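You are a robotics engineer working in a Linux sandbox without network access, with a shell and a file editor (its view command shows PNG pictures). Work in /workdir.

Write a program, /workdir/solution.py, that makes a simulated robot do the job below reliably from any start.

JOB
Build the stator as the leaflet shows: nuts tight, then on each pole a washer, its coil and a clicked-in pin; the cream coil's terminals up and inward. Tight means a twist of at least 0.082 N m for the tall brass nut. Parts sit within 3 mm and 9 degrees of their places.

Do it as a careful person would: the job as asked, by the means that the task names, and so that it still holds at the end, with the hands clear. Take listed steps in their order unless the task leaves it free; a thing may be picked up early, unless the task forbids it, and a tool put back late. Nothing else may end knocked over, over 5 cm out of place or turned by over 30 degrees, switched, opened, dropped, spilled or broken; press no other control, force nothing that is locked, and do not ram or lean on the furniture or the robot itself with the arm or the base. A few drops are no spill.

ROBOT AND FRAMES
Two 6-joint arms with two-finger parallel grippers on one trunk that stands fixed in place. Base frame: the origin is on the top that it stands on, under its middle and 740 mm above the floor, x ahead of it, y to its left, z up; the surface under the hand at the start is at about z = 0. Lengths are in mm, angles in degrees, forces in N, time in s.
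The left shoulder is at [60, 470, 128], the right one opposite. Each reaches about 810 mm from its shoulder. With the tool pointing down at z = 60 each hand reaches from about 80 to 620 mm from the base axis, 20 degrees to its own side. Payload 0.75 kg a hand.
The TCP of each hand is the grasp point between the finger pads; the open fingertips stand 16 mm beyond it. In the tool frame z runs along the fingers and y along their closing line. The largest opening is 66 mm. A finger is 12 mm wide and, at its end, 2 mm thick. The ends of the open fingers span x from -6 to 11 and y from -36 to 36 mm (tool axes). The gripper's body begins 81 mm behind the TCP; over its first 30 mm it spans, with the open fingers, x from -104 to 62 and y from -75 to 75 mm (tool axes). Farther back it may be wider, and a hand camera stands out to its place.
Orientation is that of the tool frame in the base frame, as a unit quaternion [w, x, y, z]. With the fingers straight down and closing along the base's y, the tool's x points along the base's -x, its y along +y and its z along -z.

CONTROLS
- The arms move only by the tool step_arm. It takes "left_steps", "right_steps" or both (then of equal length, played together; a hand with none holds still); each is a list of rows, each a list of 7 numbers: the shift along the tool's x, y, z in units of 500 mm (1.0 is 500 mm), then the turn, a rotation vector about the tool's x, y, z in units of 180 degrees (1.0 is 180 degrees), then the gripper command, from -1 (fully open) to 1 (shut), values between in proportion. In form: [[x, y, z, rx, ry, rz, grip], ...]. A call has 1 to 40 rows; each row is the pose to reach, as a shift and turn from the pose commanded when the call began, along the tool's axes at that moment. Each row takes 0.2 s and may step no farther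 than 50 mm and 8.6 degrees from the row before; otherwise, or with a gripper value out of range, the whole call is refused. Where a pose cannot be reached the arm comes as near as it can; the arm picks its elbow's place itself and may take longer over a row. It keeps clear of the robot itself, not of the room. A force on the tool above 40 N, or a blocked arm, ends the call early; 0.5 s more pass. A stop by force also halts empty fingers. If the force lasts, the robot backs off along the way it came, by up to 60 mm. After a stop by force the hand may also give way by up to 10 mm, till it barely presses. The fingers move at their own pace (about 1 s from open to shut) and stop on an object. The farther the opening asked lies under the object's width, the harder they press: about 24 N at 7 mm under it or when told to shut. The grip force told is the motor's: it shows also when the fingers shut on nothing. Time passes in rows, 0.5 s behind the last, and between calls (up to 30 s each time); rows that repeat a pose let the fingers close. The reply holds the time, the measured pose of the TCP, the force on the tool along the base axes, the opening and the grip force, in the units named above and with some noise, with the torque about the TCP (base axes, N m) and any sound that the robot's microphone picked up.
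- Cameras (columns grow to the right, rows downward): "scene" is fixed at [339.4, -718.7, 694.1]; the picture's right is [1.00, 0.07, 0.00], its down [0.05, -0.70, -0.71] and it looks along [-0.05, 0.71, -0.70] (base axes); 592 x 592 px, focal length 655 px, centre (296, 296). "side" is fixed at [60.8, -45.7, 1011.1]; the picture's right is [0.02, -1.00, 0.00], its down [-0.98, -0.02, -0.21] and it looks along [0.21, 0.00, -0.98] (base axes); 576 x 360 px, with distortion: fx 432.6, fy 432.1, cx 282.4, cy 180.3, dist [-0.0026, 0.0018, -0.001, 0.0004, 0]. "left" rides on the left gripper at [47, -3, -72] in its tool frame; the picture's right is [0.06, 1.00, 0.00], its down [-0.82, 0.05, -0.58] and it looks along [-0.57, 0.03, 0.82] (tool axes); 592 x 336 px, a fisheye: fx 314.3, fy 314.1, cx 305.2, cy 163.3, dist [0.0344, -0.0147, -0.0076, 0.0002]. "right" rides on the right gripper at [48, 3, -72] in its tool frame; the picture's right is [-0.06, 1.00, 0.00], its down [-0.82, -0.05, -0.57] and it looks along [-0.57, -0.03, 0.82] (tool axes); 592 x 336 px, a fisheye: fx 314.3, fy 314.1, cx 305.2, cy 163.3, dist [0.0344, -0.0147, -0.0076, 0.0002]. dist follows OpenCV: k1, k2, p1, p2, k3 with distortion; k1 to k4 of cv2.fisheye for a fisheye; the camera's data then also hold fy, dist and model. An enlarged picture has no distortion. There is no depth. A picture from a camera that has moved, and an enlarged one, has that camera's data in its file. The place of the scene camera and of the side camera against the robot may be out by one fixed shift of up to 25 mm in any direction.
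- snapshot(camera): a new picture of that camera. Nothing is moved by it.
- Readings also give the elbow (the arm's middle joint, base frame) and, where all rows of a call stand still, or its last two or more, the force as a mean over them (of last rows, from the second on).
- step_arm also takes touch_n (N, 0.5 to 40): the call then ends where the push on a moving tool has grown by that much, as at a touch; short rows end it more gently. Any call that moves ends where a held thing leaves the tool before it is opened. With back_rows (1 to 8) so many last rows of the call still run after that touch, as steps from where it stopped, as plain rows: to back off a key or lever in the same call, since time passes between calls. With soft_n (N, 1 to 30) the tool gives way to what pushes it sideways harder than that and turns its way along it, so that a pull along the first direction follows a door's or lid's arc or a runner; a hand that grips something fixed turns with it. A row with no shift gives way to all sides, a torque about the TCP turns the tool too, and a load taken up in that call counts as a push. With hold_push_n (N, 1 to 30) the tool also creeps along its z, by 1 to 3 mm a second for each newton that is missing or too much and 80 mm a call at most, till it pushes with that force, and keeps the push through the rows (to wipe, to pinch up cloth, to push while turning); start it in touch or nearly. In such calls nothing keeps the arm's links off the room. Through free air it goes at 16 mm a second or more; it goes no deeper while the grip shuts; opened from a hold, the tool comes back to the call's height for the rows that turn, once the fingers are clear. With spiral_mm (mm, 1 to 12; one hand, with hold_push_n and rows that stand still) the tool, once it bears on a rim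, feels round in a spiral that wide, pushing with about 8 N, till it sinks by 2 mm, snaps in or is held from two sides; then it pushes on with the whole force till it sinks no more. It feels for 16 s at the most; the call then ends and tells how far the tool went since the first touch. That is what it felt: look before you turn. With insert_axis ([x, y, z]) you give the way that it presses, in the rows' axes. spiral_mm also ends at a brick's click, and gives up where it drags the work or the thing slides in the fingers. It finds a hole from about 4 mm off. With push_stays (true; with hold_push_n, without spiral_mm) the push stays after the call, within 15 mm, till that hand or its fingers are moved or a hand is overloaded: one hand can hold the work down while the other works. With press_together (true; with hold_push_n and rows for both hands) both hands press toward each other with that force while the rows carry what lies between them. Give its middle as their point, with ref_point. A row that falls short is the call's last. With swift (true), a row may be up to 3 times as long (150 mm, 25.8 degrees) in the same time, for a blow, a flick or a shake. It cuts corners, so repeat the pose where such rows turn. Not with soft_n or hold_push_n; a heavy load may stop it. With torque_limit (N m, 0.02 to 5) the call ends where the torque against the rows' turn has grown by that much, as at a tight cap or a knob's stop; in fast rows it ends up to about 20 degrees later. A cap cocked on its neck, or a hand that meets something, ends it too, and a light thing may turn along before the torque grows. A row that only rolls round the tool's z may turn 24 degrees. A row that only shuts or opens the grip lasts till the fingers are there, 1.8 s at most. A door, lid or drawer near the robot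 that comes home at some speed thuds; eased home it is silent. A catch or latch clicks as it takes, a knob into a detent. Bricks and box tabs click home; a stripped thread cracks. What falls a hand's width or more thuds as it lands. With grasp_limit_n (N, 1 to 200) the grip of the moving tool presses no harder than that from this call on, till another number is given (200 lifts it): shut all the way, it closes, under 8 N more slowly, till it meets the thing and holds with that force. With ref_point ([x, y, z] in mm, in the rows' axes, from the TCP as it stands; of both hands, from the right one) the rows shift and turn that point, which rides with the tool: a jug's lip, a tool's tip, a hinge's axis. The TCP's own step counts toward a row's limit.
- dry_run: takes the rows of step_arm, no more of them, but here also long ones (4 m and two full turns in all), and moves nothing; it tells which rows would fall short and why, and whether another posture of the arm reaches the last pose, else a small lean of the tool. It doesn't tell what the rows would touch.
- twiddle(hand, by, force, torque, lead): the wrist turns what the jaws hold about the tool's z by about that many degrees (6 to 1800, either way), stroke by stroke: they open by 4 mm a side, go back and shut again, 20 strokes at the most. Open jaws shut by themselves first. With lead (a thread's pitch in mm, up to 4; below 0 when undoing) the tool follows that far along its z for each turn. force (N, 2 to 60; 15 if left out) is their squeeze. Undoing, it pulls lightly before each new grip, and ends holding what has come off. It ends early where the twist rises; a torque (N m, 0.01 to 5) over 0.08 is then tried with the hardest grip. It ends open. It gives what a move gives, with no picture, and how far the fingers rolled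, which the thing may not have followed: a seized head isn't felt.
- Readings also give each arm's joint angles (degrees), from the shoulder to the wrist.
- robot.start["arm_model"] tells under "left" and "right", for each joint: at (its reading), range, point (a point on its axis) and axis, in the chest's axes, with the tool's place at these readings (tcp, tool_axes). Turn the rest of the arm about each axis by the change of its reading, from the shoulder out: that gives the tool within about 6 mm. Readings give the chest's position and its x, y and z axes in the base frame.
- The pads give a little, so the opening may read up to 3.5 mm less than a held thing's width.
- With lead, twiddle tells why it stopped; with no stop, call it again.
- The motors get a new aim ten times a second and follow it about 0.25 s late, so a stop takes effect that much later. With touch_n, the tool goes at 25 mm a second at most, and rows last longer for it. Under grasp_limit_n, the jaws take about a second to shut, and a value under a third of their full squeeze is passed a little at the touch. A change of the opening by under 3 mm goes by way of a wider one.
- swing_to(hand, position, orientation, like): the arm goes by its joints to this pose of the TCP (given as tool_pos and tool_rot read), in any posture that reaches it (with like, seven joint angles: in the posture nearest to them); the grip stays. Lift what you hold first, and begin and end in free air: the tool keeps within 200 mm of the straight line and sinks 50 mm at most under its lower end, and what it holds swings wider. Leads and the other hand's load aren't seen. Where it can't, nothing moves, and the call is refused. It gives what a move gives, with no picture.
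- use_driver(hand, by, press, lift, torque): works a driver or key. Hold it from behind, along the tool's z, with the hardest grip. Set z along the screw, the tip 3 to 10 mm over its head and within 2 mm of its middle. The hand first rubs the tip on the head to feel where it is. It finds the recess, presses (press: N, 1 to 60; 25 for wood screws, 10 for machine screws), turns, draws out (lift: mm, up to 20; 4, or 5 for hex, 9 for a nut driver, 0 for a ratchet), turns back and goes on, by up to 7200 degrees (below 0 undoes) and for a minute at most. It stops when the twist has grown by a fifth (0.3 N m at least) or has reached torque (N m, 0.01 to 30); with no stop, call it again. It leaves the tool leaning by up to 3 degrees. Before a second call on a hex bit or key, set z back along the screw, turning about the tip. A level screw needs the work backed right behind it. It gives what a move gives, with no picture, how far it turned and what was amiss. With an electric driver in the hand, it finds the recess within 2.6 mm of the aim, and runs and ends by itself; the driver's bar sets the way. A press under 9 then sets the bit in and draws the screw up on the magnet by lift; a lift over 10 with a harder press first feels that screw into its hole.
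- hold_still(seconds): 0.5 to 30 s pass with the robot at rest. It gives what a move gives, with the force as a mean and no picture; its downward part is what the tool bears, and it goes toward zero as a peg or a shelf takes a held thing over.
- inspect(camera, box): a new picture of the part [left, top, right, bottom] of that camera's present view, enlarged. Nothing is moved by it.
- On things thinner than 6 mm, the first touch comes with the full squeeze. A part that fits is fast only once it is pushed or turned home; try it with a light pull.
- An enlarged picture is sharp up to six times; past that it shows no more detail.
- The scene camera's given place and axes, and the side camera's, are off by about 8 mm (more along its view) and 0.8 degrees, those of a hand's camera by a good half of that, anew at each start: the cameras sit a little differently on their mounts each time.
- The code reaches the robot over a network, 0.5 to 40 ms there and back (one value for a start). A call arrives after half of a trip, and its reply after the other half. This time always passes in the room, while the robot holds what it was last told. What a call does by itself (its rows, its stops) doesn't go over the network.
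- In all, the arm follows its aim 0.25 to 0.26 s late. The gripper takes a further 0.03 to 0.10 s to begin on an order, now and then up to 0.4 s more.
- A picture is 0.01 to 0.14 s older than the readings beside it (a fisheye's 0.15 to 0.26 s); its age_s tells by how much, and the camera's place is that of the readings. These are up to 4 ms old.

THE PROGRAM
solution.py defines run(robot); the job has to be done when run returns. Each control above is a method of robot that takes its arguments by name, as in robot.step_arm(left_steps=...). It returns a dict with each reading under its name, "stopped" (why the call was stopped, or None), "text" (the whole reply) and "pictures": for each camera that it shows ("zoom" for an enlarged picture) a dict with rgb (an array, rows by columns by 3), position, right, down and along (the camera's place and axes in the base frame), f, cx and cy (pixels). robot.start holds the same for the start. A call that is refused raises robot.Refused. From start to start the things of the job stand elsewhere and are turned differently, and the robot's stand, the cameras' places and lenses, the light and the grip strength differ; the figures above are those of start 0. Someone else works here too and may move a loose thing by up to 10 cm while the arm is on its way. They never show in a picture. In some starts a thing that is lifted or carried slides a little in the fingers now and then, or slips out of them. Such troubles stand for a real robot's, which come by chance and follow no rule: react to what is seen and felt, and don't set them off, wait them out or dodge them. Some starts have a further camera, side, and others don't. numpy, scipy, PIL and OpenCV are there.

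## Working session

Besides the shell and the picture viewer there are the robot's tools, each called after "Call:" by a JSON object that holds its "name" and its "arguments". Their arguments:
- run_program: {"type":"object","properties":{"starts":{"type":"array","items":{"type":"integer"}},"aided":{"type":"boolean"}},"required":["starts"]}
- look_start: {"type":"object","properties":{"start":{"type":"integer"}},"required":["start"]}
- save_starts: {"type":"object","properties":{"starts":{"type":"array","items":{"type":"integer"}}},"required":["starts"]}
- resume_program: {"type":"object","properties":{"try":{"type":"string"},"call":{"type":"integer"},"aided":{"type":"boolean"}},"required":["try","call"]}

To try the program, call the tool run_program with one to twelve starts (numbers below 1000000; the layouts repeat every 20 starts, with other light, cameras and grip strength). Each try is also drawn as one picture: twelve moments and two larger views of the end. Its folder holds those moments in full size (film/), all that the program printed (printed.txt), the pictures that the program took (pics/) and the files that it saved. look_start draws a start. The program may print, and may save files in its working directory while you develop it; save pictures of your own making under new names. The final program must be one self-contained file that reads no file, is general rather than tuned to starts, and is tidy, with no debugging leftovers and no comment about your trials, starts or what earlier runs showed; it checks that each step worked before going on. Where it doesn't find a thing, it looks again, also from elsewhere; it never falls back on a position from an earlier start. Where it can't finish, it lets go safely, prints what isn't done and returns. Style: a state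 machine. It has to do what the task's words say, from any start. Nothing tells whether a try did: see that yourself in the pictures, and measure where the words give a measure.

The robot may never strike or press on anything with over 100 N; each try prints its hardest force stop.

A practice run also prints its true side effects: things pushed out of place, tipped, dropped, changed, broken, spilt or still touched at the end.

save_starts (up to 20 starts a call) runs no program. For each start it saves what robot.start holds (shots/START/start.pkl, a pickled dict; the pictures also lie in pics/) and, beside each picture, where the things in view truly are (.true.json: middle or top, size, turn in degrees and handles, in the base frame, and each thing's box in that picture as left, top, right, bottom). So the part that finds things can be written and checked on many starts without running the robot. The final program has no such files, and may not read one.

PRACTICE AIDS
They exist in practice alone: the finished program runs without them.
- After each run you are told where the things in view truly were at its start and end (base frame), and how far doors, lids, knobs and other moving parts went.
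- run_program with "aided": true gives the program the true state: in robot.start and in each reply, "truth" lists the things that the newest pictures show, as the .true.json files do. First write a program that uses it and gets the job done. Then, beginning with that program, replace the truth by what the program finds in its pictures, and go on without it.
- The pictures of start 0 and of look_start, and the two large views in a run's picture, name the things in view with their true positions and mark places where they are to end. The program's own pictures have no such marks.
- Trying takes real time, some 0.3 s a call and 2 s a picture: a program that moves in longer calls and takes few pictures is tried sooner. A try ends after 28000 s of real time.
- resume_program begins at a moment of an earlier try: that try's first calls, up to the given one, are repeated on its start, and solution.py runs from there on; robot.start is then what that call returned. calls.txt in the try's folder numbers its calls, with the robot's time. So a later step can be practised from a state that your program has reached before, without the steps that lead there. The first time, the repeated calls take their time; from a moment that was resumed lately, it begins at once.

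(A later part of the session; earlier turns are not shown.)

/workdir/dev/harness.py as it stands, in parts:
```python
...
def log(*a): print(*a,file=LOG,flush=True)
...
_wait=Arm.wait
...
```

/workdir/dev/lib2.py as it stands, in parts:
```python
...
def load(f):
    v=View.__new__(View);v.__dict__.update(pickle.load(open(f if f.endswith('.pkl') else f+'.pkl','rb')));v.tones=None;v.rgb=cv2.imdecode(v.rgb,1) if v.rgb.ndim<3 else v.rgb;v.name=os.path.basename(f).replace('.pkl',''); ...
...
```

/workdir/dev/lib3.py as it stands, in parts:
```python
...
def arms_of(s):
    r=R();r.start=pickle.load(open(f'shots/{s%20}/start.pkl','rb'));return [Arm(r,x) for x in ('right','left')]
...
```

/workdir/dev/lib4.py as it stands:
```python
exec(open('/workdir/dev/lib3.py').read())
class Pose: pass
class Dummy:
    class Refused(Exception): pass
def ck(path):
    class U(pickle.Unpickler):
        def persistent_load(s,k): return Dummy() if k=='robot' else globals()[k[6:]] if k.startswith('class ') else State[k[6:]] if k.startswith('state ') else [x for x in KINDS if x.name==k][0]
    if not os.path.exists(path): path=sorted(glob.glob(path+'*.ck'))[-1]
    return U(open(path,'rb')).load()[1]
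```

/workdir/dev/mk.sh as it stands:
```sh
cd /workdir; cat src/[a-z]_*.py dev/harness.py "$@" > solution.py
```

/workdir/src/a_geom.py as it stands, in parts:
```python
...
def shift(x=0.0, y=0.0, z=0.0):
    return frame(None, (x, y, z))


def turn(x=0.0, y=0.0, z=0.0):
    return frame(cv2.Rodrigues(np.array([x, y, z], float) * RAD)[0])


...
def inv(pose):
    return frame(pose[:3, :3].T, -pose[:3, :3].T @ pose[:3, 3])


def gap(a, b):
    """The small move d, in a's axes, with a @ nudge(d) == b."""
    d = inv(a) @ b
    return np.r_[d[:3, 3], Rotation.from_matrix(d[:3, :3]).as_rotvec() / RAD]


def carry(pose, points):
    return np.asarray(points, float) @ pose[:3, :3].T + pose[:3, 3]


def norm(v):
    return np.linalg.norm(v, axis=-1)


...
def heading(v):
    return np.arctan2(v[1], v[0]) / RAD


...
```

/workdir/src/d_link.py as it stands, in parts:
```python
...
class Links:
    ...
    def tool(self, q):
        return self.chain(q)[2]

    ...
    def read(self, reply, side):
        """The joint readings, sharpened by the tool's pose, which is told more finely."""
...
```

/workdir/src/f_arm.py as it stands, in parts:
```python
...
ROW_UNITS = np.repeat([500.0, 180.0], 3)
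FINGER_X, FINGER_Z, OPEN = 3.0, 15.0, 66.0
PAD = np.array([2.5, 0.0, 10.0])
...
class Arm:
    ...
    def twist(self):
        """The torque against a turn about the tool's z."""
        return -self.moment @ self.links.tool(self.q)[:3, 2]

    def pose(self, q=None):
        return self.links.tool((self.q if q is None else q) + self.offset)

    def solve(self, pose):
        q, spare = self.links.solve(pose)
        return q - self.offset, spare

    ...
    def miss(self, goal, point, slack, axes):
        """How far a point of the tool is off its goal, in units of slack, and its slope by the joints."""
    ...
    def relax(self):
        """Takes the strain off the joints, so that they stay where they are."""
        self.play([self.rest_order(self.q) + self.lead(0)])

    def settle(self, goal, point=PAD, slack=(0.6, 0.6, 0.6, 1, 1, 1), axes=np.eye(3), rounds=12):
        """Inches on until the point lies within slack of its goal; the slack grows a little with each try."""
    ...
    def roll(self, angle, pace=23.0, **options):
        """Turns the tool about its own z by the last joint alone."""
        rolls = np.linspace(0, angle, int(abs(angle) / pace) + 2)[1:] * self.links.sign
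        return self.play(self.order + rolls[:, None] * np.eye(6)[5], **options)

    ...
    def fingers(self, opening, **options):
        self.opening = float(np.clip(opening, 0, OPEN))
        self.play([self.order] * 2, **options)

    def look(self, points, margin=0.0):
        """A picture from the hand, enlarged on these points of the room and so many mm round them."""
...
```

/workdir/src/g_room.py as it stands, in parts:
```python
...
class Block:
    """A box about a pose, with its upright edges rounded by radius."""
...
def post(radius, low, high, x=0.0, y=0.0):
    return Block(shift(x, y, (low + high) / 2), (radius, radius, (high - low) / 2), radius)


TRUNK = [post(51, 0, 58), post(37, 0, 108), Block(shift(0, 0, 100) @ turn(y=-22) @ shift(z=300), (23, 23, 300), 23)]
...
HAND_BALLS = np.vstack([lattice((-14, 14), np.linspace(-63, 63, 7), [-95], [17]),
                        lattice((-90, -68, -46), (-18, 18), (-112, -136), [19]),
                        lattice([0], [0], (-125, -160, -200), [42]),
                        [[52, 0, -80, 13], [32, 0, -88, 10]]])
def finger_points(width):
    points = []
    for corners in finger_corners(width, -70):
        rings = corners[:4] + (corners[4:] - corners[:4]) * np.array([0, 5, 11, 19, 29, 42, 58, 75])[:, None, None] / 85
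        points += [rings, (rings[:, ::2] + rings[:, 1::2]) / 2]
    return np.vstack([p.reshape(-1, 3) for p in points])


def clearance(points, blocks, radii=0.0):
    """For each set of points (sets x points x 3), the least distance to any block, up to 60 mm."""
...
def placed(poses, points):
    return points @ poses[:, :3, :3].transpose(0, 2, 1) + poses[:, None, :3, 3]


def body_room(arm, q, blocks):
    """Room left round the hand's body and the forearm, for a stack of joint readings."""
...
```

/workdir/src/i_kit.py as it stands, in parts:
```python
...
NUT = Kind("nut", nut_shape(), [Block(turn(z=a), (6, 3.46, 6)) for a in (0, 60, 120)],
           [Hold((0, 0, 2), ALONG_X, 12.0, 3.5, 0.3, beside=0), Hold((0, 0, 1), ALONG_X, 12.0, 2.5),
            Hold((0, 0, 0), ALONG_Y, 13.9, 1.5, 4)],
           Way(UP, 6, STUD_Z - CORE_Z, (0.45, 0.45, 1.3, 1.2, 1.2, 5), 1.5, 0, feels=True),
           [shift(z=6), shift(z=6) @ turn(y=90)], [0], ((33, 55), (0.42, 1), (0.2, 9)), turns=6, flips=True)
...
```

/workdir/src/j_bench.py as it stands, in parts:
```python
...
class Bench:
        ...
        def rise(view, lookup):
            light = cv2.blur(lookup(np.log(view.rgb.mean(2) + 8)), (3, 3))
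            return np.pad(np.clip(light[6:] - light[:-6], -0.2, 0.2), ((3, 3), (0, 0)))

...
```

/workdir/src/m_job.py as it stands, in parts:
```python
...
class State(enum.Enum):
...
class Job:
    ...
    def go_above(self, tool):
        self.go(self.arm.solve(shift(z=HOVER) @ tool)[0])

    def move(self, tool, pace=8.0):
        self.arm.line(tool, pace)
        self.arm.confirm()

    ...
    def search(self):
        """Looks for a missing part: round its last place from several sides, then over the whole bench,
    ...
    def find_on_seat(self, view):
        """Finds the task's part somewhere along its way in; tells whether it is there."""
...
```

```bash
cd /workdir; ls runs/026_start2/c023*; cat > dev/opt.py <<'E'
RESUME='/workdir/runs/026_start2/c0235_fetch.ck'
def tw(arm,n=3):
    v=[]
    for _ in range(n): _wait(arm,0.5);v.append(arm.twist())
    return np.mean(v)
def exp(job):
    task=job.task;arm=job.arm;part=task.part;S=arm.links.sign
    g0=task.grip
    for beside,deeper,fast in ((0,0,0),(2.5,0,0),(0,3,0),(2.5,3,0),(2.5,3,1)):
        grip=g0@shift(-beside,0,deeper)
        job.go_above(part.pose@grip)
        job.find_on_seat(arm.look(carry(part.pose,NUT.corners),22))
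        goal=part.pose@grip
        arm.fingers(20);job.move(goal);arm.settle(goal,PAD,(.45,.45,.6,1,1,2),goal[:3,:3]);arm.relax();arm.fingers(0)
        out=[];j0=arm.q[5];p0=arm.pose()
        log('grip',beside,deeper,'w',arm.width,'gf',SPY[0].last['right_grasp_force'])
        for k in range(3 if fast else 12):
            arm.roll(8 if fast else 2.5,8 if fast else 2);t0=arm.twist();t=tw(arm,2)
            out.append('%.1f:%.3f/%.3f/%.1f'%(S*(arm.q[5]-j0),0.15*S*(arm.order[5]-arm.q[5]),t,arm.width))
            if arm.width>11.8 or arm.width<10.9: break
        log('   fwd',' '.join(out),gap(p0,arm.pose()),SPY[0].last['right_grasp_force']);out=[]
        for k in range(5):
            arm.roll(-2.5,2);t=tw(arm,1)
            out.append('%.1f:%.3f/%.3f/%.1f'%(S*(arm.q[5]-j0),0.15*S*(arm.order[5]-arm.q[5]),t,arm.width))
        log('   back',' '.join(out))
        arm.fingers(20);job.rise();arm.fingers(OPEN)
    job.find_on_seat(arm.look(carry(part.pose,NUT.corners),22))
    out=[]
    for d in (2.5,)*5+(-2.5,)*5:
        arm.roll(d,2);out.append('%.3f/%.3f'%(0.15*S*(arm.order[5]-arm.q[5]),tw(arm,1)))
    log('free',out)
    return State.FINISH
Job.fetch=exp
Job.finish=lambda s:None
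E
sh dev/mk.sh dev/opt.py
```

```text
runs/026_start2/c0230_release.ck
runs/026_start2/c0234_check.ck
runs/026_start2/c0235_fetch.ck
runs/026_start2/c0235_plan.ck
```

Call:
{"name": "resume_program", "arguments": {"try": "026_start2", "call": 235, "aided": true}}

```text
start 2: the program ran to its end; ended at 643 s after 203 calls; force stops 0; side effects: none; picture: runs/027_start2/film.png
truly, at the start (base frame, mm): five-pole core middle [379.0, 125.0, 6.0], turned -96.0 degrees; red pole washer middle [230.0, -245.0, 19.0], turned -104.0 degrees; cream source coil middle [400.0, -99.0, 18.0], turned -7.0 degrees; red pole washer middle [222.0, -276.0, 19.0], turned -104.0 degrees; copper lighting coil middle [382.0, 273.0, 15.0], turned 167.0 degrees; red pole washer middle [215.0, -307.0, 19.0], turned -104.0 degrees; green charging coil middle [226.0, 83.0, 15.0], turned -13.0 degrees; red pole washer middle [207.0, -338.0, 19.0], turned -104.0 degrees; green charging coil middle [186.0, 18.0, 15.0], turned 91.0 degrees; red pole washer middle [199.0, -370.0, 19.0], turned -104.0 degrees; copper lighting coil middle [266.0, 150.0, 15.0], turned -91.0 degrees; black pickup middle [160.0, -174.0, 14.0], turned -72.0 degrees; tall brass nut middle [435.0, -214.0, 6.0], turned 124.0 degrees; tall brass nut middle [317.0, -414.0, 6.0], turned -93.0 degrees; yellow locking pin middle [94.0, -236.0, 11.0], turned -107.0 degrees; yellow locking pin middle [193.0, -88.0, 11.0], turned -163.0 degrees
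truly, at the end (base frame, mm): five-pole core middle [294.0, -50.0, 48.0], turned -90.0 degrees; red pole washer middle [230.0, -245.0, 19.0], turned -104.0 degrees; cream source coil middle [400.0, -99.0, 18.0], turned -7.0 degrees; red pole washer middle [222.0, -276.0, 19.0], turned -104.0 degrees; copper lighting coil middle [382.0, 273.0, 15.0], turned 167.0 degrees; red pole washer middle [215.0, -307.0, 19.0], turned -104.0 degrees; green charging coil middle [226.0, 83.0, 15.0], turned -13.0 degrees; red pole washer middle [207.0, -338.0, 19.0], turned -104.0 degrees; green charging coil middle [186.0, 18.0, 15.0], turned 91.0 degrees; red pole washer middle [199.0, -370.0, 19.0], turned -104.0 degrees; copper lighting coil middle [266.0, 150.0, 15.0], turned -91.0 degrees; black pickup middle [160.0, -174.0, 14.0], turned -72.0 degrees; tall brass nut middle [435.0, -214.0, 6.0], turned 124.0 degrees; tall brass nut middle [305.0, -30.0, 60.0], turned 79.0 degrees; yellow locking pin middle [94.0, -236.0, 11.0], turned -107.0 degrees; yellow locking pin middle [193.0, -88.0, 11.0], turned -163.0 degrees

Not done: nut, nut, washer, washer, washer, washer, washer, cream coil, copper coil, copper coil, green coil, green coil, pin, pin, pin, pin, pin, pickup ().
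```

```bash
cd /workdir; grep -v "  base\|settle" runs/027_start2/log.txt | cut -c1-400; grep -o "tall brass nut middle[^;]*" runs/026_start2/calls.txt | head -2; tail -22 runs/016_start0/printed.txt 2>/dev/null | cut -c1-160 | head -5
```

```text
#235 t414 cpu1 FETCH nut right (314,-24) seat72 lean0 try3 miss0
   onseat v239 q0.98 n252/1 True [-0.17 -0.22  0.24  0.13 -0.14 20.21] 
grip 0 0 w 11.2 gf 23.0
   fwd 2.0:0.074/0.079/11.2 4.4:0.089/0.102/11.2 6.8:0.103/0.143/11.4 9.3:0.104/0.137/11.6 11.9:0.092/0.117/11.7 14.1:0.133/0.138/11.7 16.8:0.104/0.137/11.9 [ 0.8   0.43 -0.19 -0.02  0.06 16.87] 22.7
   back 15.2:-0.030/0.077/11.7 12.4:0.014/0.075/11.6 10.2:-0.031/0.036/11.2 7.6:-0.015/0.045/11.2 5.4:-0.061/-0.013/11.2
   onseat v284 q0.99 n225/1 True [-0.17 -0.23  0.27  0.03 -0.14 15.58] 
grip 2.5 0 w 11.2 gf 22.9
   fwd 2.0:0.070/0.091/11.2 4.3:0.100/0.139/11.4 6.8:0.103/0.116/11.6 9.3:0.102/0.136/11.7 11.8:0.102/0.130/11.9 [ 0.01 -0.61 -0.25  0.05 -0.06 11.79] 23.0
   back 9.8:0.025/0.009/11.7 7.5:-0.006/0.039/11.6 5.1:-0.020/0.027/11.4 2.8:-0.046/-0.060/11.2 0.5:-0.080/-0.080/11.2
   onseat v320 q0.98 n252/1 True [-0.18 -0.25  0.33 -0.03 -0.12 13.14] 
grip 0 3 w 11.2 gf 23.5
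   fwd 1.9:0.100/0.082/11.2 4.3:0.114/0.135/11.2 6.8:0.114/0.115/11.4 9.4:0.102/0.137/11.6 11.9:0.096/0.130/11.7 14.5:0.086/0.157/11.9 [ 0.8   0.13 -0.14 -0.04  0.1  14.52] 22.6
   back 12.7:-0.025/0.070/11.7 10.0:0.011/0.052/11.4 7.8:-0.034/0.065/11.2 5.4:-0.053/0.010/11.2 3.2:-0.095/0.004/11.2
   onseat v358 q0.98 n252/1 True [-0.19 -0.21  0.25  0.06 -0.16 10.3 ] 
grip 2.5 3 w 11.2 gf 22.8
   fwd 2.1:0.070/0.121/11.2 4.2:0.126/0.138/11.4 6.6:0.146/0.203/11.6 9.2:0.129/0.153/11.7 11.9:0.101/0.182/12.1 [-0.52 -0.52 -0.01  0.2  -0.13 11.93] 23.1
   back 9.9:0.025/0.061/11.7 7.2:0.057/0.098/11.6 5.2:-0.019/0.068/11.4 2.9:-0.050/-0.043/11.2 0.5:-0.066/-0.034/11.2
   onseat v393 q0.98 n229/1 True [-0.19 -0.18  0.23  0.16 -0.14  7.86] 
grip 2.5 3 w 11.2 gf 23.6
   fwd 7.5:0.096/0.143/11.7 15.4:0.110/0.152/12.2 [-0.73 -0.78 -0.23  0.13 -0.05 15.34] 22.7
   back 13.8:-0.023/0.019/12.2 11.3:-0.022/-0.005/12.1 8.8:-0.019/0.022/11.7 6.0:0.025/0.057/11.6 3.6:0.006/0.030/11.4
   onseat v418 q0.99 n225/1 True [-0.21 -0.14  0.16  0.28 -0.27  6.73] 
free ['0.043/0.000', '0.058/0.003', '0.056/0.033', '0.057/0.053', '0.043/-0.012', '-0.075/-0.012', '-0.076/-0.020', '-0.063/-0.017', '-0.090/-0.033', '-0.077/0.023']
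END #438 t643 
t 2.2 2.5 J6 121.2 5.8 0.13 24.5 170.0  
t 1.7 2.7 J6 129.7 1.4 0.04 23.3 170.0  
time: 300.3
left_tool_pos: [278.8, 472.2, 271.5]
left_tool_rot: [0.003, 0.009, 1.0, 0.002]
```

```bash
cd /workdir; cat > dev/sum.py <<'E'
import sys,glob,re
# per grasp: kind letter, arm, then marks: s stage, m miss, f feel, ! settle failed, ? weak fit, + regrip on seat
for d in sorted(glob.glob(f'/workdir/runs/{sys.argv[1]}_start*'),key=lambda d:int(d.split('start')[1])):
    if len(sys.argv)>2 and d.split('start')[1] not in sys.argv[2:]: continue
    out=[];last=None;miss=0;L=open(d+'/log.txt').read().split('\n')
    for l in L:
        if m:=re.match(r'#(\d+) t\d+ cpu(\d+) FETCH (\w+).*? (left|right) .*seat(-?\d+) lean(\d+) try(\d+)',l):
            key=(m[3],m[5]);miss=0;cpu=m[2]
            out.append(('+' if key==last else ' %s#%s'%(m[3][:3],m[1]))+m[4][0].upper()+('s' if 'stage' in l else ''));last=key
        elif m:=re.search(r'CARRY.*miss(\d+)',l):
            if int(m[1])>miss: out.append('m');miss=int(m[1])
        elif 'settle False' in l: out.append('!')
        elif l.startswith('   feel'): out.append('f')
        elif 'TROUBLE' in l: out.append('[T]')
        elif ' SEARCH' in l: out.append('[S%s]'%l.split()[0])
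        elif (m:=re.match(r'   (load|examine|onseat|base).* q(\d\.\d+)',l)) and float(m[2])<0.6: out.append('?'+m[1][0])
        elif l.startswith('END'): out.append(' '+l+' cpu'+cpu)
        elif 'Traceback' in l: out.append(' CRASH')
        elif 'heard' in l and 'snap' not in l: out.append('[%s]'%l.split('heard:')[1][:12])
    print(d.split('start')[1],''.join(out))
E
python3 dev/sum.py 026 0 8 5
cat > dev/opt.py <<'E'
def run(robot):
    import re
    out=[]
    for side in ('right','left'):
        arm=Arm(robot,side);P0=arm.links.tool(arm.q);sh=arm.links.shoulder*[1,1,0];sg=1 if side=='right' else -1
        cases=[(sh,sg*az,z,lean,roll,270) for az,z,lean in (((35,25,0),(35,25,-20),(35,25,20),(80,25,0),(35,90,0),(35,200,0)) if sg>0 else ((35,25,0),)) for roll in range(-150,151,30)]
        cases+=[(np.zeros(3),-sg*az,z,lean,roll,230) for az,z,lean in (((60,25,0),(0,25,0),(60,25,20),(30,150,0)) if sg>0 else ()) for roll in range(-150,151,50)]
        for c,az,z,lean,roll,R0 in cases:
            def P(R):
                p=(shift(*c)@turn(z=az)@shift(R,0,z))[:3,3];w=heading(p-sh)
                return shift(*p)@turn(z=az)@turn(y=-lean)@turn(z=w-az+roll)@turn(y=180)
            mid=arm.links.tool((arm.q+arm.solve(P(R0))[0])/2)
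            Rs=R0-5*np.arange(37)
            poses=[arm.links.tool(arm.q+(arm.solve(P(R0))[0]-arm.q)*k/3) for k in (1,2)]+[P(R) for R in Rs]
            try: r=robot.dry_run(**{side+'_steps':[np.r_[gap(P0,p)/ROW_UNITS,-1].tolist() for p in poses]})
            except robot.Refused as e: log('refused',e);continue
            out.append((side,c,az,z,lean,roll,np.array(poses),r['text']))
            log(side,az,z,lean,roll,r['text'][:300].replace('\n',' '))
    pickle.dump(out,open('dry.pkl','wb'))
E
sh dev/mk.sh dev/opt.py
```

```text
0  cor#54Lmmmm nut#130R+R nut#234R+R+R was#408R+R was#454R+R was#497R+R+R was#545R+R was#593R+R cre#637R cop#666L cop#697R gre#729R gre#755Ls+R pin#806Rf pin#834R pin#859L+L pin#920Rs+R pin#951Rs+R+R pic#1003Rf END #1036 t1841  cpu316
5  cor#56Lmm nut#100R+L nut#221L+L was#335R+L was#380L+L was#417L+L was#455L+L was#493L+L cre#532L cop#561L cop#587Lm gre#637Lmm gre#686L pin#716R! pin#756R+R pin#811R!f+L?b!?b+L?b?b pin#903Rs+R END #921 t1569 the pin cannot be put anywhere cpu239
8  cor#55Ls+R nut#100R+R+R nut#262R+R was#365R+R+R was#418R+R was#458R+R was#495R+R was#534R+R cre#574R! cop#613R cop#642Rm gre#671R gre#703R pin#729R pin#752R pin#777R pin#804R pin#835Rf?b+R?b pic#893R END #921 t1522  cpu182
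```

Call:
{"name": "run_program", "arguments": {"starts": [2], "aided": true}}

```text
start 2: the program ran to its end; ended at 5 s after 105 calls; force stops 0; side effects: none; picture: runs/028_start2/film.png
truly, at the start (base frame, mm): five-pole core middle [379.0, 125.0, 6.0], turned -96.0 degrees; red pole washer middle [230.0, -245.0, 19.0], turned -104.0 degrees; cream source coil middle [400.0, -99.0, 18.0], turned -7.0 degrees; red pole washer middle [222.0, -276.0, 19.0], turned -104.0 degrees; copper lighting coil middle [382.0, 273.0, 15.0], turned 167.0 degrees; red pole washer middle [215.0, -307.0, 19.0], turned -104.0 degrees; green charging coil middle [226.0, 83.0, 15.0], turned -13.0 degrees; red pole washer middle [207.0, -338.0, 19.0], turned -104.0 degrees; green charging coil middle [186.0, 18.0, 15.0], turned 91.0 degrees; red pole washer middle [199.0, -370.0, 19.0], turned -104.0 degrees; copper lighting coil middle [266.0, 150.0, 15.0], turned -91.0 degrees; black pickup middle [160.0, -174.0, 14.0], turned -72.0 degrees; tall brass nut middle [435.0, -214.0, 6.0], turned 124.0 degrees; tall brass nut middle [317.0, -414.0, 6.0], turned -93.0 degrees; yellow locking pin middle [94.0, -236.0, 11.0], turned -107.0 degrees; yellow locking pin middle [193.0, -88.0, 11.0], turned -163.0 degrees
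truly, at the end (base frame, mm): five-pole core middle [379.0, 125.0, 6.0], turned -96.0 degrees; red pole washer middle [230.0, -245.0, 19.0], turned -104.0 degrees; cream source coil middle [400.0, -99.0, 18.0], turned -7.0 degrees; red pole washer middle [222.0, -276.0, 19.0], turned -104.0 degrees; copper lighting coil middle [382.0, 273.0, 15.0], turned 167.0 degrees; red pole washer middle [215.0, -307.0, 19.0], turned -104.0 degrees; green charging coil middle [226.0, 83.0, 15.0], turned -13.0 degrees; red pole washer middle [207.0, -338.0, 19.0], turned -104.0 degrees; green charging coil middle [186.0, 18.0, 15.0], turned 91.0 degrees; red pole washer middle [199.0, -370.0, 19.0], turned -104.0 degrees; copper lighting coil middle [266.0, 150.0, 15.0], turned -91.0 degrees; black pickup middle [160.0, -174.0, 14.0], turned -72.0 degrees; tall brass nut middle [435.0, -214.0, 6.0], turned 124.0 degrees; tall brass nut middle [317.0, -414.0, 6.0], turned -93.0 degrees; yellow locking pin middle [94.0, -236.0, 11.0], turned -107.0 degrees; yellow locking pin middle [193.0, -88.0, 11.0], turned -163.0 degrees
```

```bash
cd /workdir; sed -n '1p;6p;80p' runs/028_start2/log.txt | cut -c1-320; cat > dev/x4.py <<'E'
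exec(open('/workdir/dev/lib4.py').read())
import re
D=pickle.load(open('runs/028_start2/dry.pkl','rb'));A=dict(zip(('right','left'),arms_of(2)));last=None
for side,c,az,z,lean,roll,poses,text in D:
    arm=A[side];m=re.search(r'row (\d+): ([^;]*)',text)
    key=(side,az,z,lean,'base' if c.any() else 'trunk')
    if key!=last: print('\n',key,end=' ');last=key
    if not m: print('%d:-'%roll,end=' ');continue
    k=int(m[1])-1;p=poses[k];q=arm.solve(p)[0]
    print('%d:R%.0f/%.0f%s'%(roll,norm((p[:3,3]-c)[:2]),body_room(arm,q[None],TRUNK)[0],'' if 'body' in m[2] else '('+m[2][:8]+')'),end=' ')
print()
job=ck('runs/026_start2/c0715');print(job.arm.q)
E
python3 dev/x4.py
```

```text
right 35 25 0 -150 right hand would fall short: row 27, 28, 29, 30, 31, 32, 33, 34, 35, 36, 37, 38, 39 (row 27: the arm would meet the robot's body; short by 7.0 mm and 0.0 degrees; no clear posture reaches the last pose from here)
right 35 25 0 0 right hand would fall short: row 32, 33, 34, 35, 36, 37, 38, 39 (row 32: the arm would meet the robot's body; short by 7.0 mm and 0.0 degrees; no clear posture reaches the last pose from here)
right 0 25 0 150 right hand would fall short: row 3, 4, 5, 6, 7, 8, 9, 10, 11, 12, 13, 14, 15, 16, 17, 18, 19, 20, 21, 22, 23, 24, 25, 26, 27, 28, 29, 30, 31, 32, 33, 34, 35, 36, 37, 38, 39 (row 3: joint 6 at its end (1 is at the shoulder); short by 12.0 mm and 33.0 degrees; no clear posture reaches the last pose fr

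 ('right', 35, 25, 0, 'base') -150:R150/-34 -120:R175/13 -90:R170/6 -60:R175/13 -30:R155/15 0:R125/-25 30:R150/10 60:R175/13 90:R170/6 120:R175/13 150:R270/60(joint 6 ) 
 ('right', 35, 25, -20, 'base') -150:R130/-13 -120:R155/29 -90:R150/22 -60:R150/24 -30:R130/20 0:R110/-10 30:R130/20 60:R150/24 90:R150/22 120:R155/29 150:R270/60(joint 6 ) 
 ('right', 35, 25, 20, 'base') -150:R225/-3 -120:R205/14 -90:R210/17 -60:R205/14 -30:R180/-2 0:R195/13 30:R185/3 60:R205/14 90:R210/17 120:R205/14 150:R270/41(joint 6 ) 
 ('right', 80, 25, 0, 'base') -150:R150/-34 -120:R160/-2 -90:R160/-4 -60:R155/-7 -30:R150/10 0:R125/-25 30:R150/10 60:R160/-2 90:R160/-4 120:R270/60(joint 6 ) 150:R270/60(joint 6 ) 
 ('right', 35, 90, 0, 'base') -150:R125/-3 -120:R140/-7 -90:R145/-7 -60:R145/-7 -30:R130/-9 0:R110/-18 30:R130/-9 60:R145/-7 90:R150/-7 120:R145/-7 150:R270/60(joint 6 ) 
 ('right', 35, 200, 0, 'base') -150:- -120:- -90:- -60:- -30:- 0:- 30:- 60:- 90:- 120:- 150:R270/60(joint 6 ) 
 ('right', -60, 25, 0, 'trunk') -150:R75/-16 -100:R95/-2 -50:R100/-5 0:R75/-13 50:R120/-6 100:R215/60(joint 6 ) 150:R230/60(joint 6 ) 
 ('right', 0, 25, 0, 'trunk') -150:R95/-5 -100:R70/-16 -50:R75/-3 0:R95/-5 50:R85/-0 100:R140/14(joint 6 ) 150:R230/60(joint 6 ) 
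 ('right', -60, 25, 20, 'trunk') -150:R115/-11 -100:R115/-13 -50:R130/-17 0:R125/-26 50:R165/-15 100:R215/60(joint 6 ) 150:R230/60(joint 6 ) 
 ('right', -30, 150, 0, 'trunk') -150:- -100:- -50:- 0:R50/-2 50:R55/-10 100:R145/60(joint 6 ) 150:R230/60(joint 6 ) 
 ('left', -35, 25, 0, 'base') -150:R270/60(joint 6 ) -120:R175/13 -90:R170/6 -60:R175/13 -30:R155/15 0:R125/-25 30:R155/15 60:R175/13 90:R170/6 120:R175/13 150:R155/-30 
[ 29.7  -31.99 145.02   1.71  68.61 -48.29]
```

```bash
cd /workdir; cat > dev/x4.py <<'E'
exec(open('/workdir/dev/lib4.py').read())
import re
D=pickle.load(open('runs/028_start2/dry.pkl','rb'));A=dict(zip(('right','left'),arms_of(2)));C=[]
for side,c,az,z,lean,roll,poses,text in D:
    m=re.search(r'row (\d+): ([^;]*)',text)
    if m and 'body' in m[2] and c.any(): C.append((inv(shift(*c))@poses[int(m[1])-1],az,z,lean,roll))
P=np.array([c[0] for c in C]);pts=np.vstack([finger_points(OPEN),HAND_BALLS[:,:3]]);rad=np.r_[np.zeros(len(pts)-len(HAND_BALLS)),HAND_BALLS[:,3]]
res=[]
for a in range(60,130,5):
  for b in range(60,130,5):
    for h in (20,30,40,50,60,80,100):
      for r in (0,30,min(a,b)):
        room=clearance(placed(P,pts),[Block(shift(z=h/2),(a,b,h/2),r),post(85,0,175)],rad)
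        res.append((room.max()+.3*np.abs(room).mean(),a,b,h,r,room))
res=[r for r in res if r[5].max()<2];res.sort(key=lambda r:np.abs(r[5]).mean())
for r in res[:4]: print(r[1:5],np.abs(r[5]).mean())
print(res[0][5].round(0))
E
python3 dev/x4.py
```

```text
(115, 115, 80, 115) 8.677761042024402
(120, 110, 80, 110) 9.804113930301595
(110, 105, 100, 105) 9.921867266766977
(115, 95, 100, 95) 10.061902971579798
[-34.  -3.  -5.  -1.   1. -25.  -4.  -1.  -5.  -3. -13.  -2.  -6.  -6. -10. -12. -10.  -6.  -6.  -2.  -3.  -4.  -4.  -4.  -8.  -9.  -7.  -4.  -4.  -4. -34. -12. -12. -13.  -4. -25.  -4. -12. -12.
  -6. -18.  -8.  -9.  -9. -18.  -9.  -9.  -7. -13.  -3.  -5.  -1.   1. -25.   1.  -1.  -5.  -3. -30.]
```

```bash
cd /workdir; sed -n '/FETCH core/,/FETCH nut/p' runs/026_start0/log.txt | grep -v "ENTER\|RELEASE\|PLAN\|CHECK\|PUSH\|load\|CARRY" | cut -c1-130; sed -n '/FETCH core/,/FETCH nut/p' runs/026_start5/log.txt | grep  "base\|settle\|slide" | cut -c1-130;  awk '/FETCH green/{f=1} /FETCH pin/{f=0} f' runs/026_start5/log.txt | grep  "FETCH\|base\|settle\|slide" | cut -c1-130 | head -20; awk '$1>=62 && $1<=84' runs/026_start0/trace.txt | cut -c1-90
```

```text
#54 t113 cpu56 FETCH core left (426,153) seat0 lean31 try1 miss0
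   examine v57 q0.89 n700/5 [ 0.34 -0.87 -0.25  1.11  0.35 -0.03] z 6.6
   settle True 2 [-0.78 -0.09  0.2   0.32 -0.48 -0.23]
   base q0.77 n367/1 [-0.08 -0.8   0.9   0.24 -0.02  0.11]
   settle True 8 [-0.27  0.47 -1.23 -0.3  -0.59  0.44]
   slide_on 20.4 -> 20.7 [ 1.8  -2.32 20.74 -0.6  -0.55 -0.03] F [-0.4 -0.5 -3.7]
   base q0.79 n365/1 [-0.16 -0.93  1.05  0.29 -0.08  0.01]
   settle True 3 [-0.1   0.05  0.85 -0.13 -0.16  0.38]
   slide_on 19.8 -> 20.6 [ 2.34 -3.02 20.63 -0.79 -0.57 -0.13] F [ 2.  -3.2  1.1]
   base q0.76 n368/1 [-0.08 -0.85  1.09  0.26 -0.02  0.12]
   settle True 8 [ 0.2  -0.24  1.53 -0.69 -0.31 -0.06]
   slide_on 20.4 -> 20.9 [ 1.65 -3.53 20.88 -0.76 -0.45 -0.13] F [ 1.6 -2.8 -4. ]
   base q0.76 n368/1 [-0.24 -0.81  1.05  0.28  0.02  0.13]
   settle True 1 [-0.18  0.22  1.56  0.19 -0.24  0.11]
   slide_on 19.8 -> 19.8 [ 0.04 -0.67 19.79 -0.29  0.03 -0.21] F [-4.3  6.1  0.3]
   base q0.79 n367/1 [-0.16 -0.76  0.84  0.32 -0.02  0.08]
   settle True 1 [-0.29  0.4   0.77 -0.05 -0.26  0.15]
   slide_on 15.8 -> 15.8 [-0.15 -0.22 15.75  0.55  0.64 -0.18] F [-1.2  2.2 -4.9]
   slide_on 15.8 -> -0.1 [ 0.23 -1.01 -0.13 -0.23 -0.26 -0.18] F [-1.5  4.  -4.8]
   base q0.75 n302/1 [-0.25 -0.79  0.67  0.39  0.08 -0.15]
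   onseat v130 q0.88 n700/1 True [-0.08 -0.18 -0.19 -0.17 -0.13  0.03] done
#130 t258 cpu65 FETCH nut right (392,-393) seat72 lean6 try1 miss0
   settle True 2 [-0.32  0.07 -0.43  0.17  0.05 -0.04]
   base q0.90 n396/1 [-0.15 -0.59  0.24 -0.09  0.07  0.26]
   settle True 2 [-0.39  0.19  0.44 -0.35 -0.38  0.03]
   slide_on 20.2 -> 20.3 [ 0.67 -0.17 20.3  -0.27 -0.22 -0.01] F [-0.8 -0.2  3.6]
   base q0.88 n396/1 [ 0.04 -0.31  0.13 -0.02 -0.    0.19]
   settle True 1 [ 0.11  0.04 -0.84 -0.32 -0.11 -0.15]
   slide_on 20.5 -> 20.5 [ 0.19 -0.92 20.53 -0.23 -0.19 -0.1 ] F [-1.4  2.   3.3]
   base q0.90 n377/1 [-0.22 -0.5   0.21  0.17 -0.05  0.09]
   settle True 1 [ 0.35 -0.4   0.54 -0.44 -0.73  0.11]
   slide_on 15.1 -> 15.1 [ 0.9  -0.17 15.15  0.83  0.9  -0.  ] F [-3.9  4.3 -6.2]
   slide_on 15.1 -> 0.0 [ 0.79 -0.09  0.   -0.07 -0.13  0.14] F [-3.2  3.4 -5.3]
   base q0.86 n618/1 [-0.15 -0.35  0.41 -0.03  0.09  0.29]
#637 t1023 cpu106 FETCH green coil left (164,-7) seat36 lean7 try1 miss0
   settle True 1 [ 0.35  0.7   0.47 -0.35 -0.05 -0.15]
   base q0.87 n256/1 [-0.35  0.11  1.37  0.16  0.1  -0.67]
   settle True 4 [-0.84 -0.1  -0.19  0.76 -0.33 -0.2 ]
   slide_on 31.7 -> 31.3 [31.28  0.94 -0.09 -0.03 -0.61  0.71] F [ 1.   5.3 -5.6]
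   base q0.82 n272/1 [-0.65  0.47  0.62  0.19  0.09 -0.79]
   settle True 2 [ 0.48 -0.3  -0.24  0.29  2.08  0.22]
   slide_on 32.1 -> 31.5 [31.5   0.55  0.99 -0.11 -1.37  0.48] F [ 2.4  3.7 -6.5]
   base q0.84 n281/1 [-0.09 -0.56  0.21 -0.06 -0.02 -0.68]
   settle True 3 [ 0.98  0.32 -0.31 -0.13  1.54  0.21]
   slide_on 30.6 -> 14.4 [14.4  -0.13 -1.78  0.11 -0.06  0.02] F [ 5.2 -4.4 -0.8]
   slide_on 14.4 -> -0.7 [-0.75 -0.3  -1.86  0.16 -0.22  0.09] F [ 4.5 -4.   2.4]
   base q0.88 n400/1 [-0.19 -0.87  0.2  -0.05 -0.03 -0.63]
#686 t1098 cpu109 FETCH green coil left (62,269) seat-36 lean7 try1 miss0
   settle True 1 [-0.26 -0.08  0.55 -0.28 -0.07  0.17]
   base q0.99 n90/1 [-0.03 -0.5   0.02  0.01 -0.01 -0.62]
   settle True 5 [ 0.6  -0.74 -0.32 -0.26 -1.22  0.01]
   slide_on 27.9 -> 17.0 [16.99 -0.63 -0.91  0.04 -0.38 -0.07] F [ 2.7 -3.1  2.7]
   slide_on 17.0 -> 0.3 [ 0.25 -1.04 -0.5   0.02 -0.38  0.12] F [ 5.9 -6.4 -0.9]
   base q0.93 n102/1 [ 0.33 -0.74  0.37 -0.01  0.12 -0.65]
62 159.0 step_arm l 1 [431.6 194.5  20. ] F [ 0.  -1.  -0.8] M 0.09 w 29.2 J6 -97.2  
63 160.2 step_arm l 2 [431.6 194.6  20.1] F [ 1.7 -1.8  1.2] M 0.01 w 18.7 J6 -97.4  
64 162.5 step_arm l 9 [431.8 193.7  53.3] F [-1.   0.5 -6.3] M 0.1 w 18.7 J6 -93.4  
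65 167.7 step_arm l 23 [336.3 -10.2 124.4] F [-0.2 -0.1 -4.1] M -0.04 w 18.7 J6 -21.5  
67 170.2 step_arm l 8 [335.8 -10.4  90.7] F [ 0.  -1.1 -4.3] M -0.03 w 18.7 J6 -24.0  
69 172.0 step_arm l 4 [336.3 -10.2  87.2] F [-1.6  2.8 -5.2] M 0.0 w 18.7 J6 -24.0  
70 173.3 step_arm l 4 [336.4 -10.8  87.9] F [-2.6  2.8 -5.3] M 0.01 w 18.7 J6 -24.2  
71 174.7 step_arm l 4 [335.3  -9.9  85.6] F [-2.6  3.4 -5.8] M 0.02 w 18.7 J6 -23.6  
72 176.0 step_arm l 4 [336.2 -11.   87.3] F [-2.6  2.9 -5.5] M 0.04 w 18.7 J6 -24.2  
73 177.3 step_arm l 4 [336.2 -10.8  87.1] F [-1.9  3.4 -5.6] M 0.0 w 18.7 J6 -23.8  
74 178.7 step_arm l 4 [336.5 -10.5  87.4] F [-1.8  2.8 -6.2] M 0.02 w 18.7 J6 -23.8  
75 180.0 step_arm l 4 [335.9 -11.   87. ] F [-0.2  0.9 -4.8] M -0.05 w 18.7 J6 -24.2  
76 181.4 step_arm l 4 [336.1 -10.8  87.1] F [-1.3  1.7 -5.2] M 0.01 w 18.7 J6 -24.2  
77 183.2 step_arm l 6 [335.8 -11.1  83.4] F [-1.4  1.5 -4.6] M -0.02 w 18.7 J6 -23.7  
78 184.7 step_arm l 5 [337.1 -12.5  82.5] F [-0.4 -0.5 -3.7] M 0.01 w 18.7 J6 -23.8  
79 186.3 step_arm l 5 [336.6 -10.9  87. ] F [ 1.5 -1.4 -5.7] M -0.02 w 18.7 J6 -23.5  
80 188.4 step_arm l 8 [337.5 -11.4 118.4] F [ 1.4 -1.7 -5.4] M -0.03 w 18.7 J6 -22.1  
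81 189.9 step_arm l 5 [336.8 -11.1 119.7] F [ 2.1 -4.  -4.8] M 0.03 w 18.7 J6 -22.6  
83 192.3 step_arm l 7 [336.9 -10.6  90.3] F [-0.6  1.4 -5. ] M 0.04 w 18.7 J6 -24.0  
```

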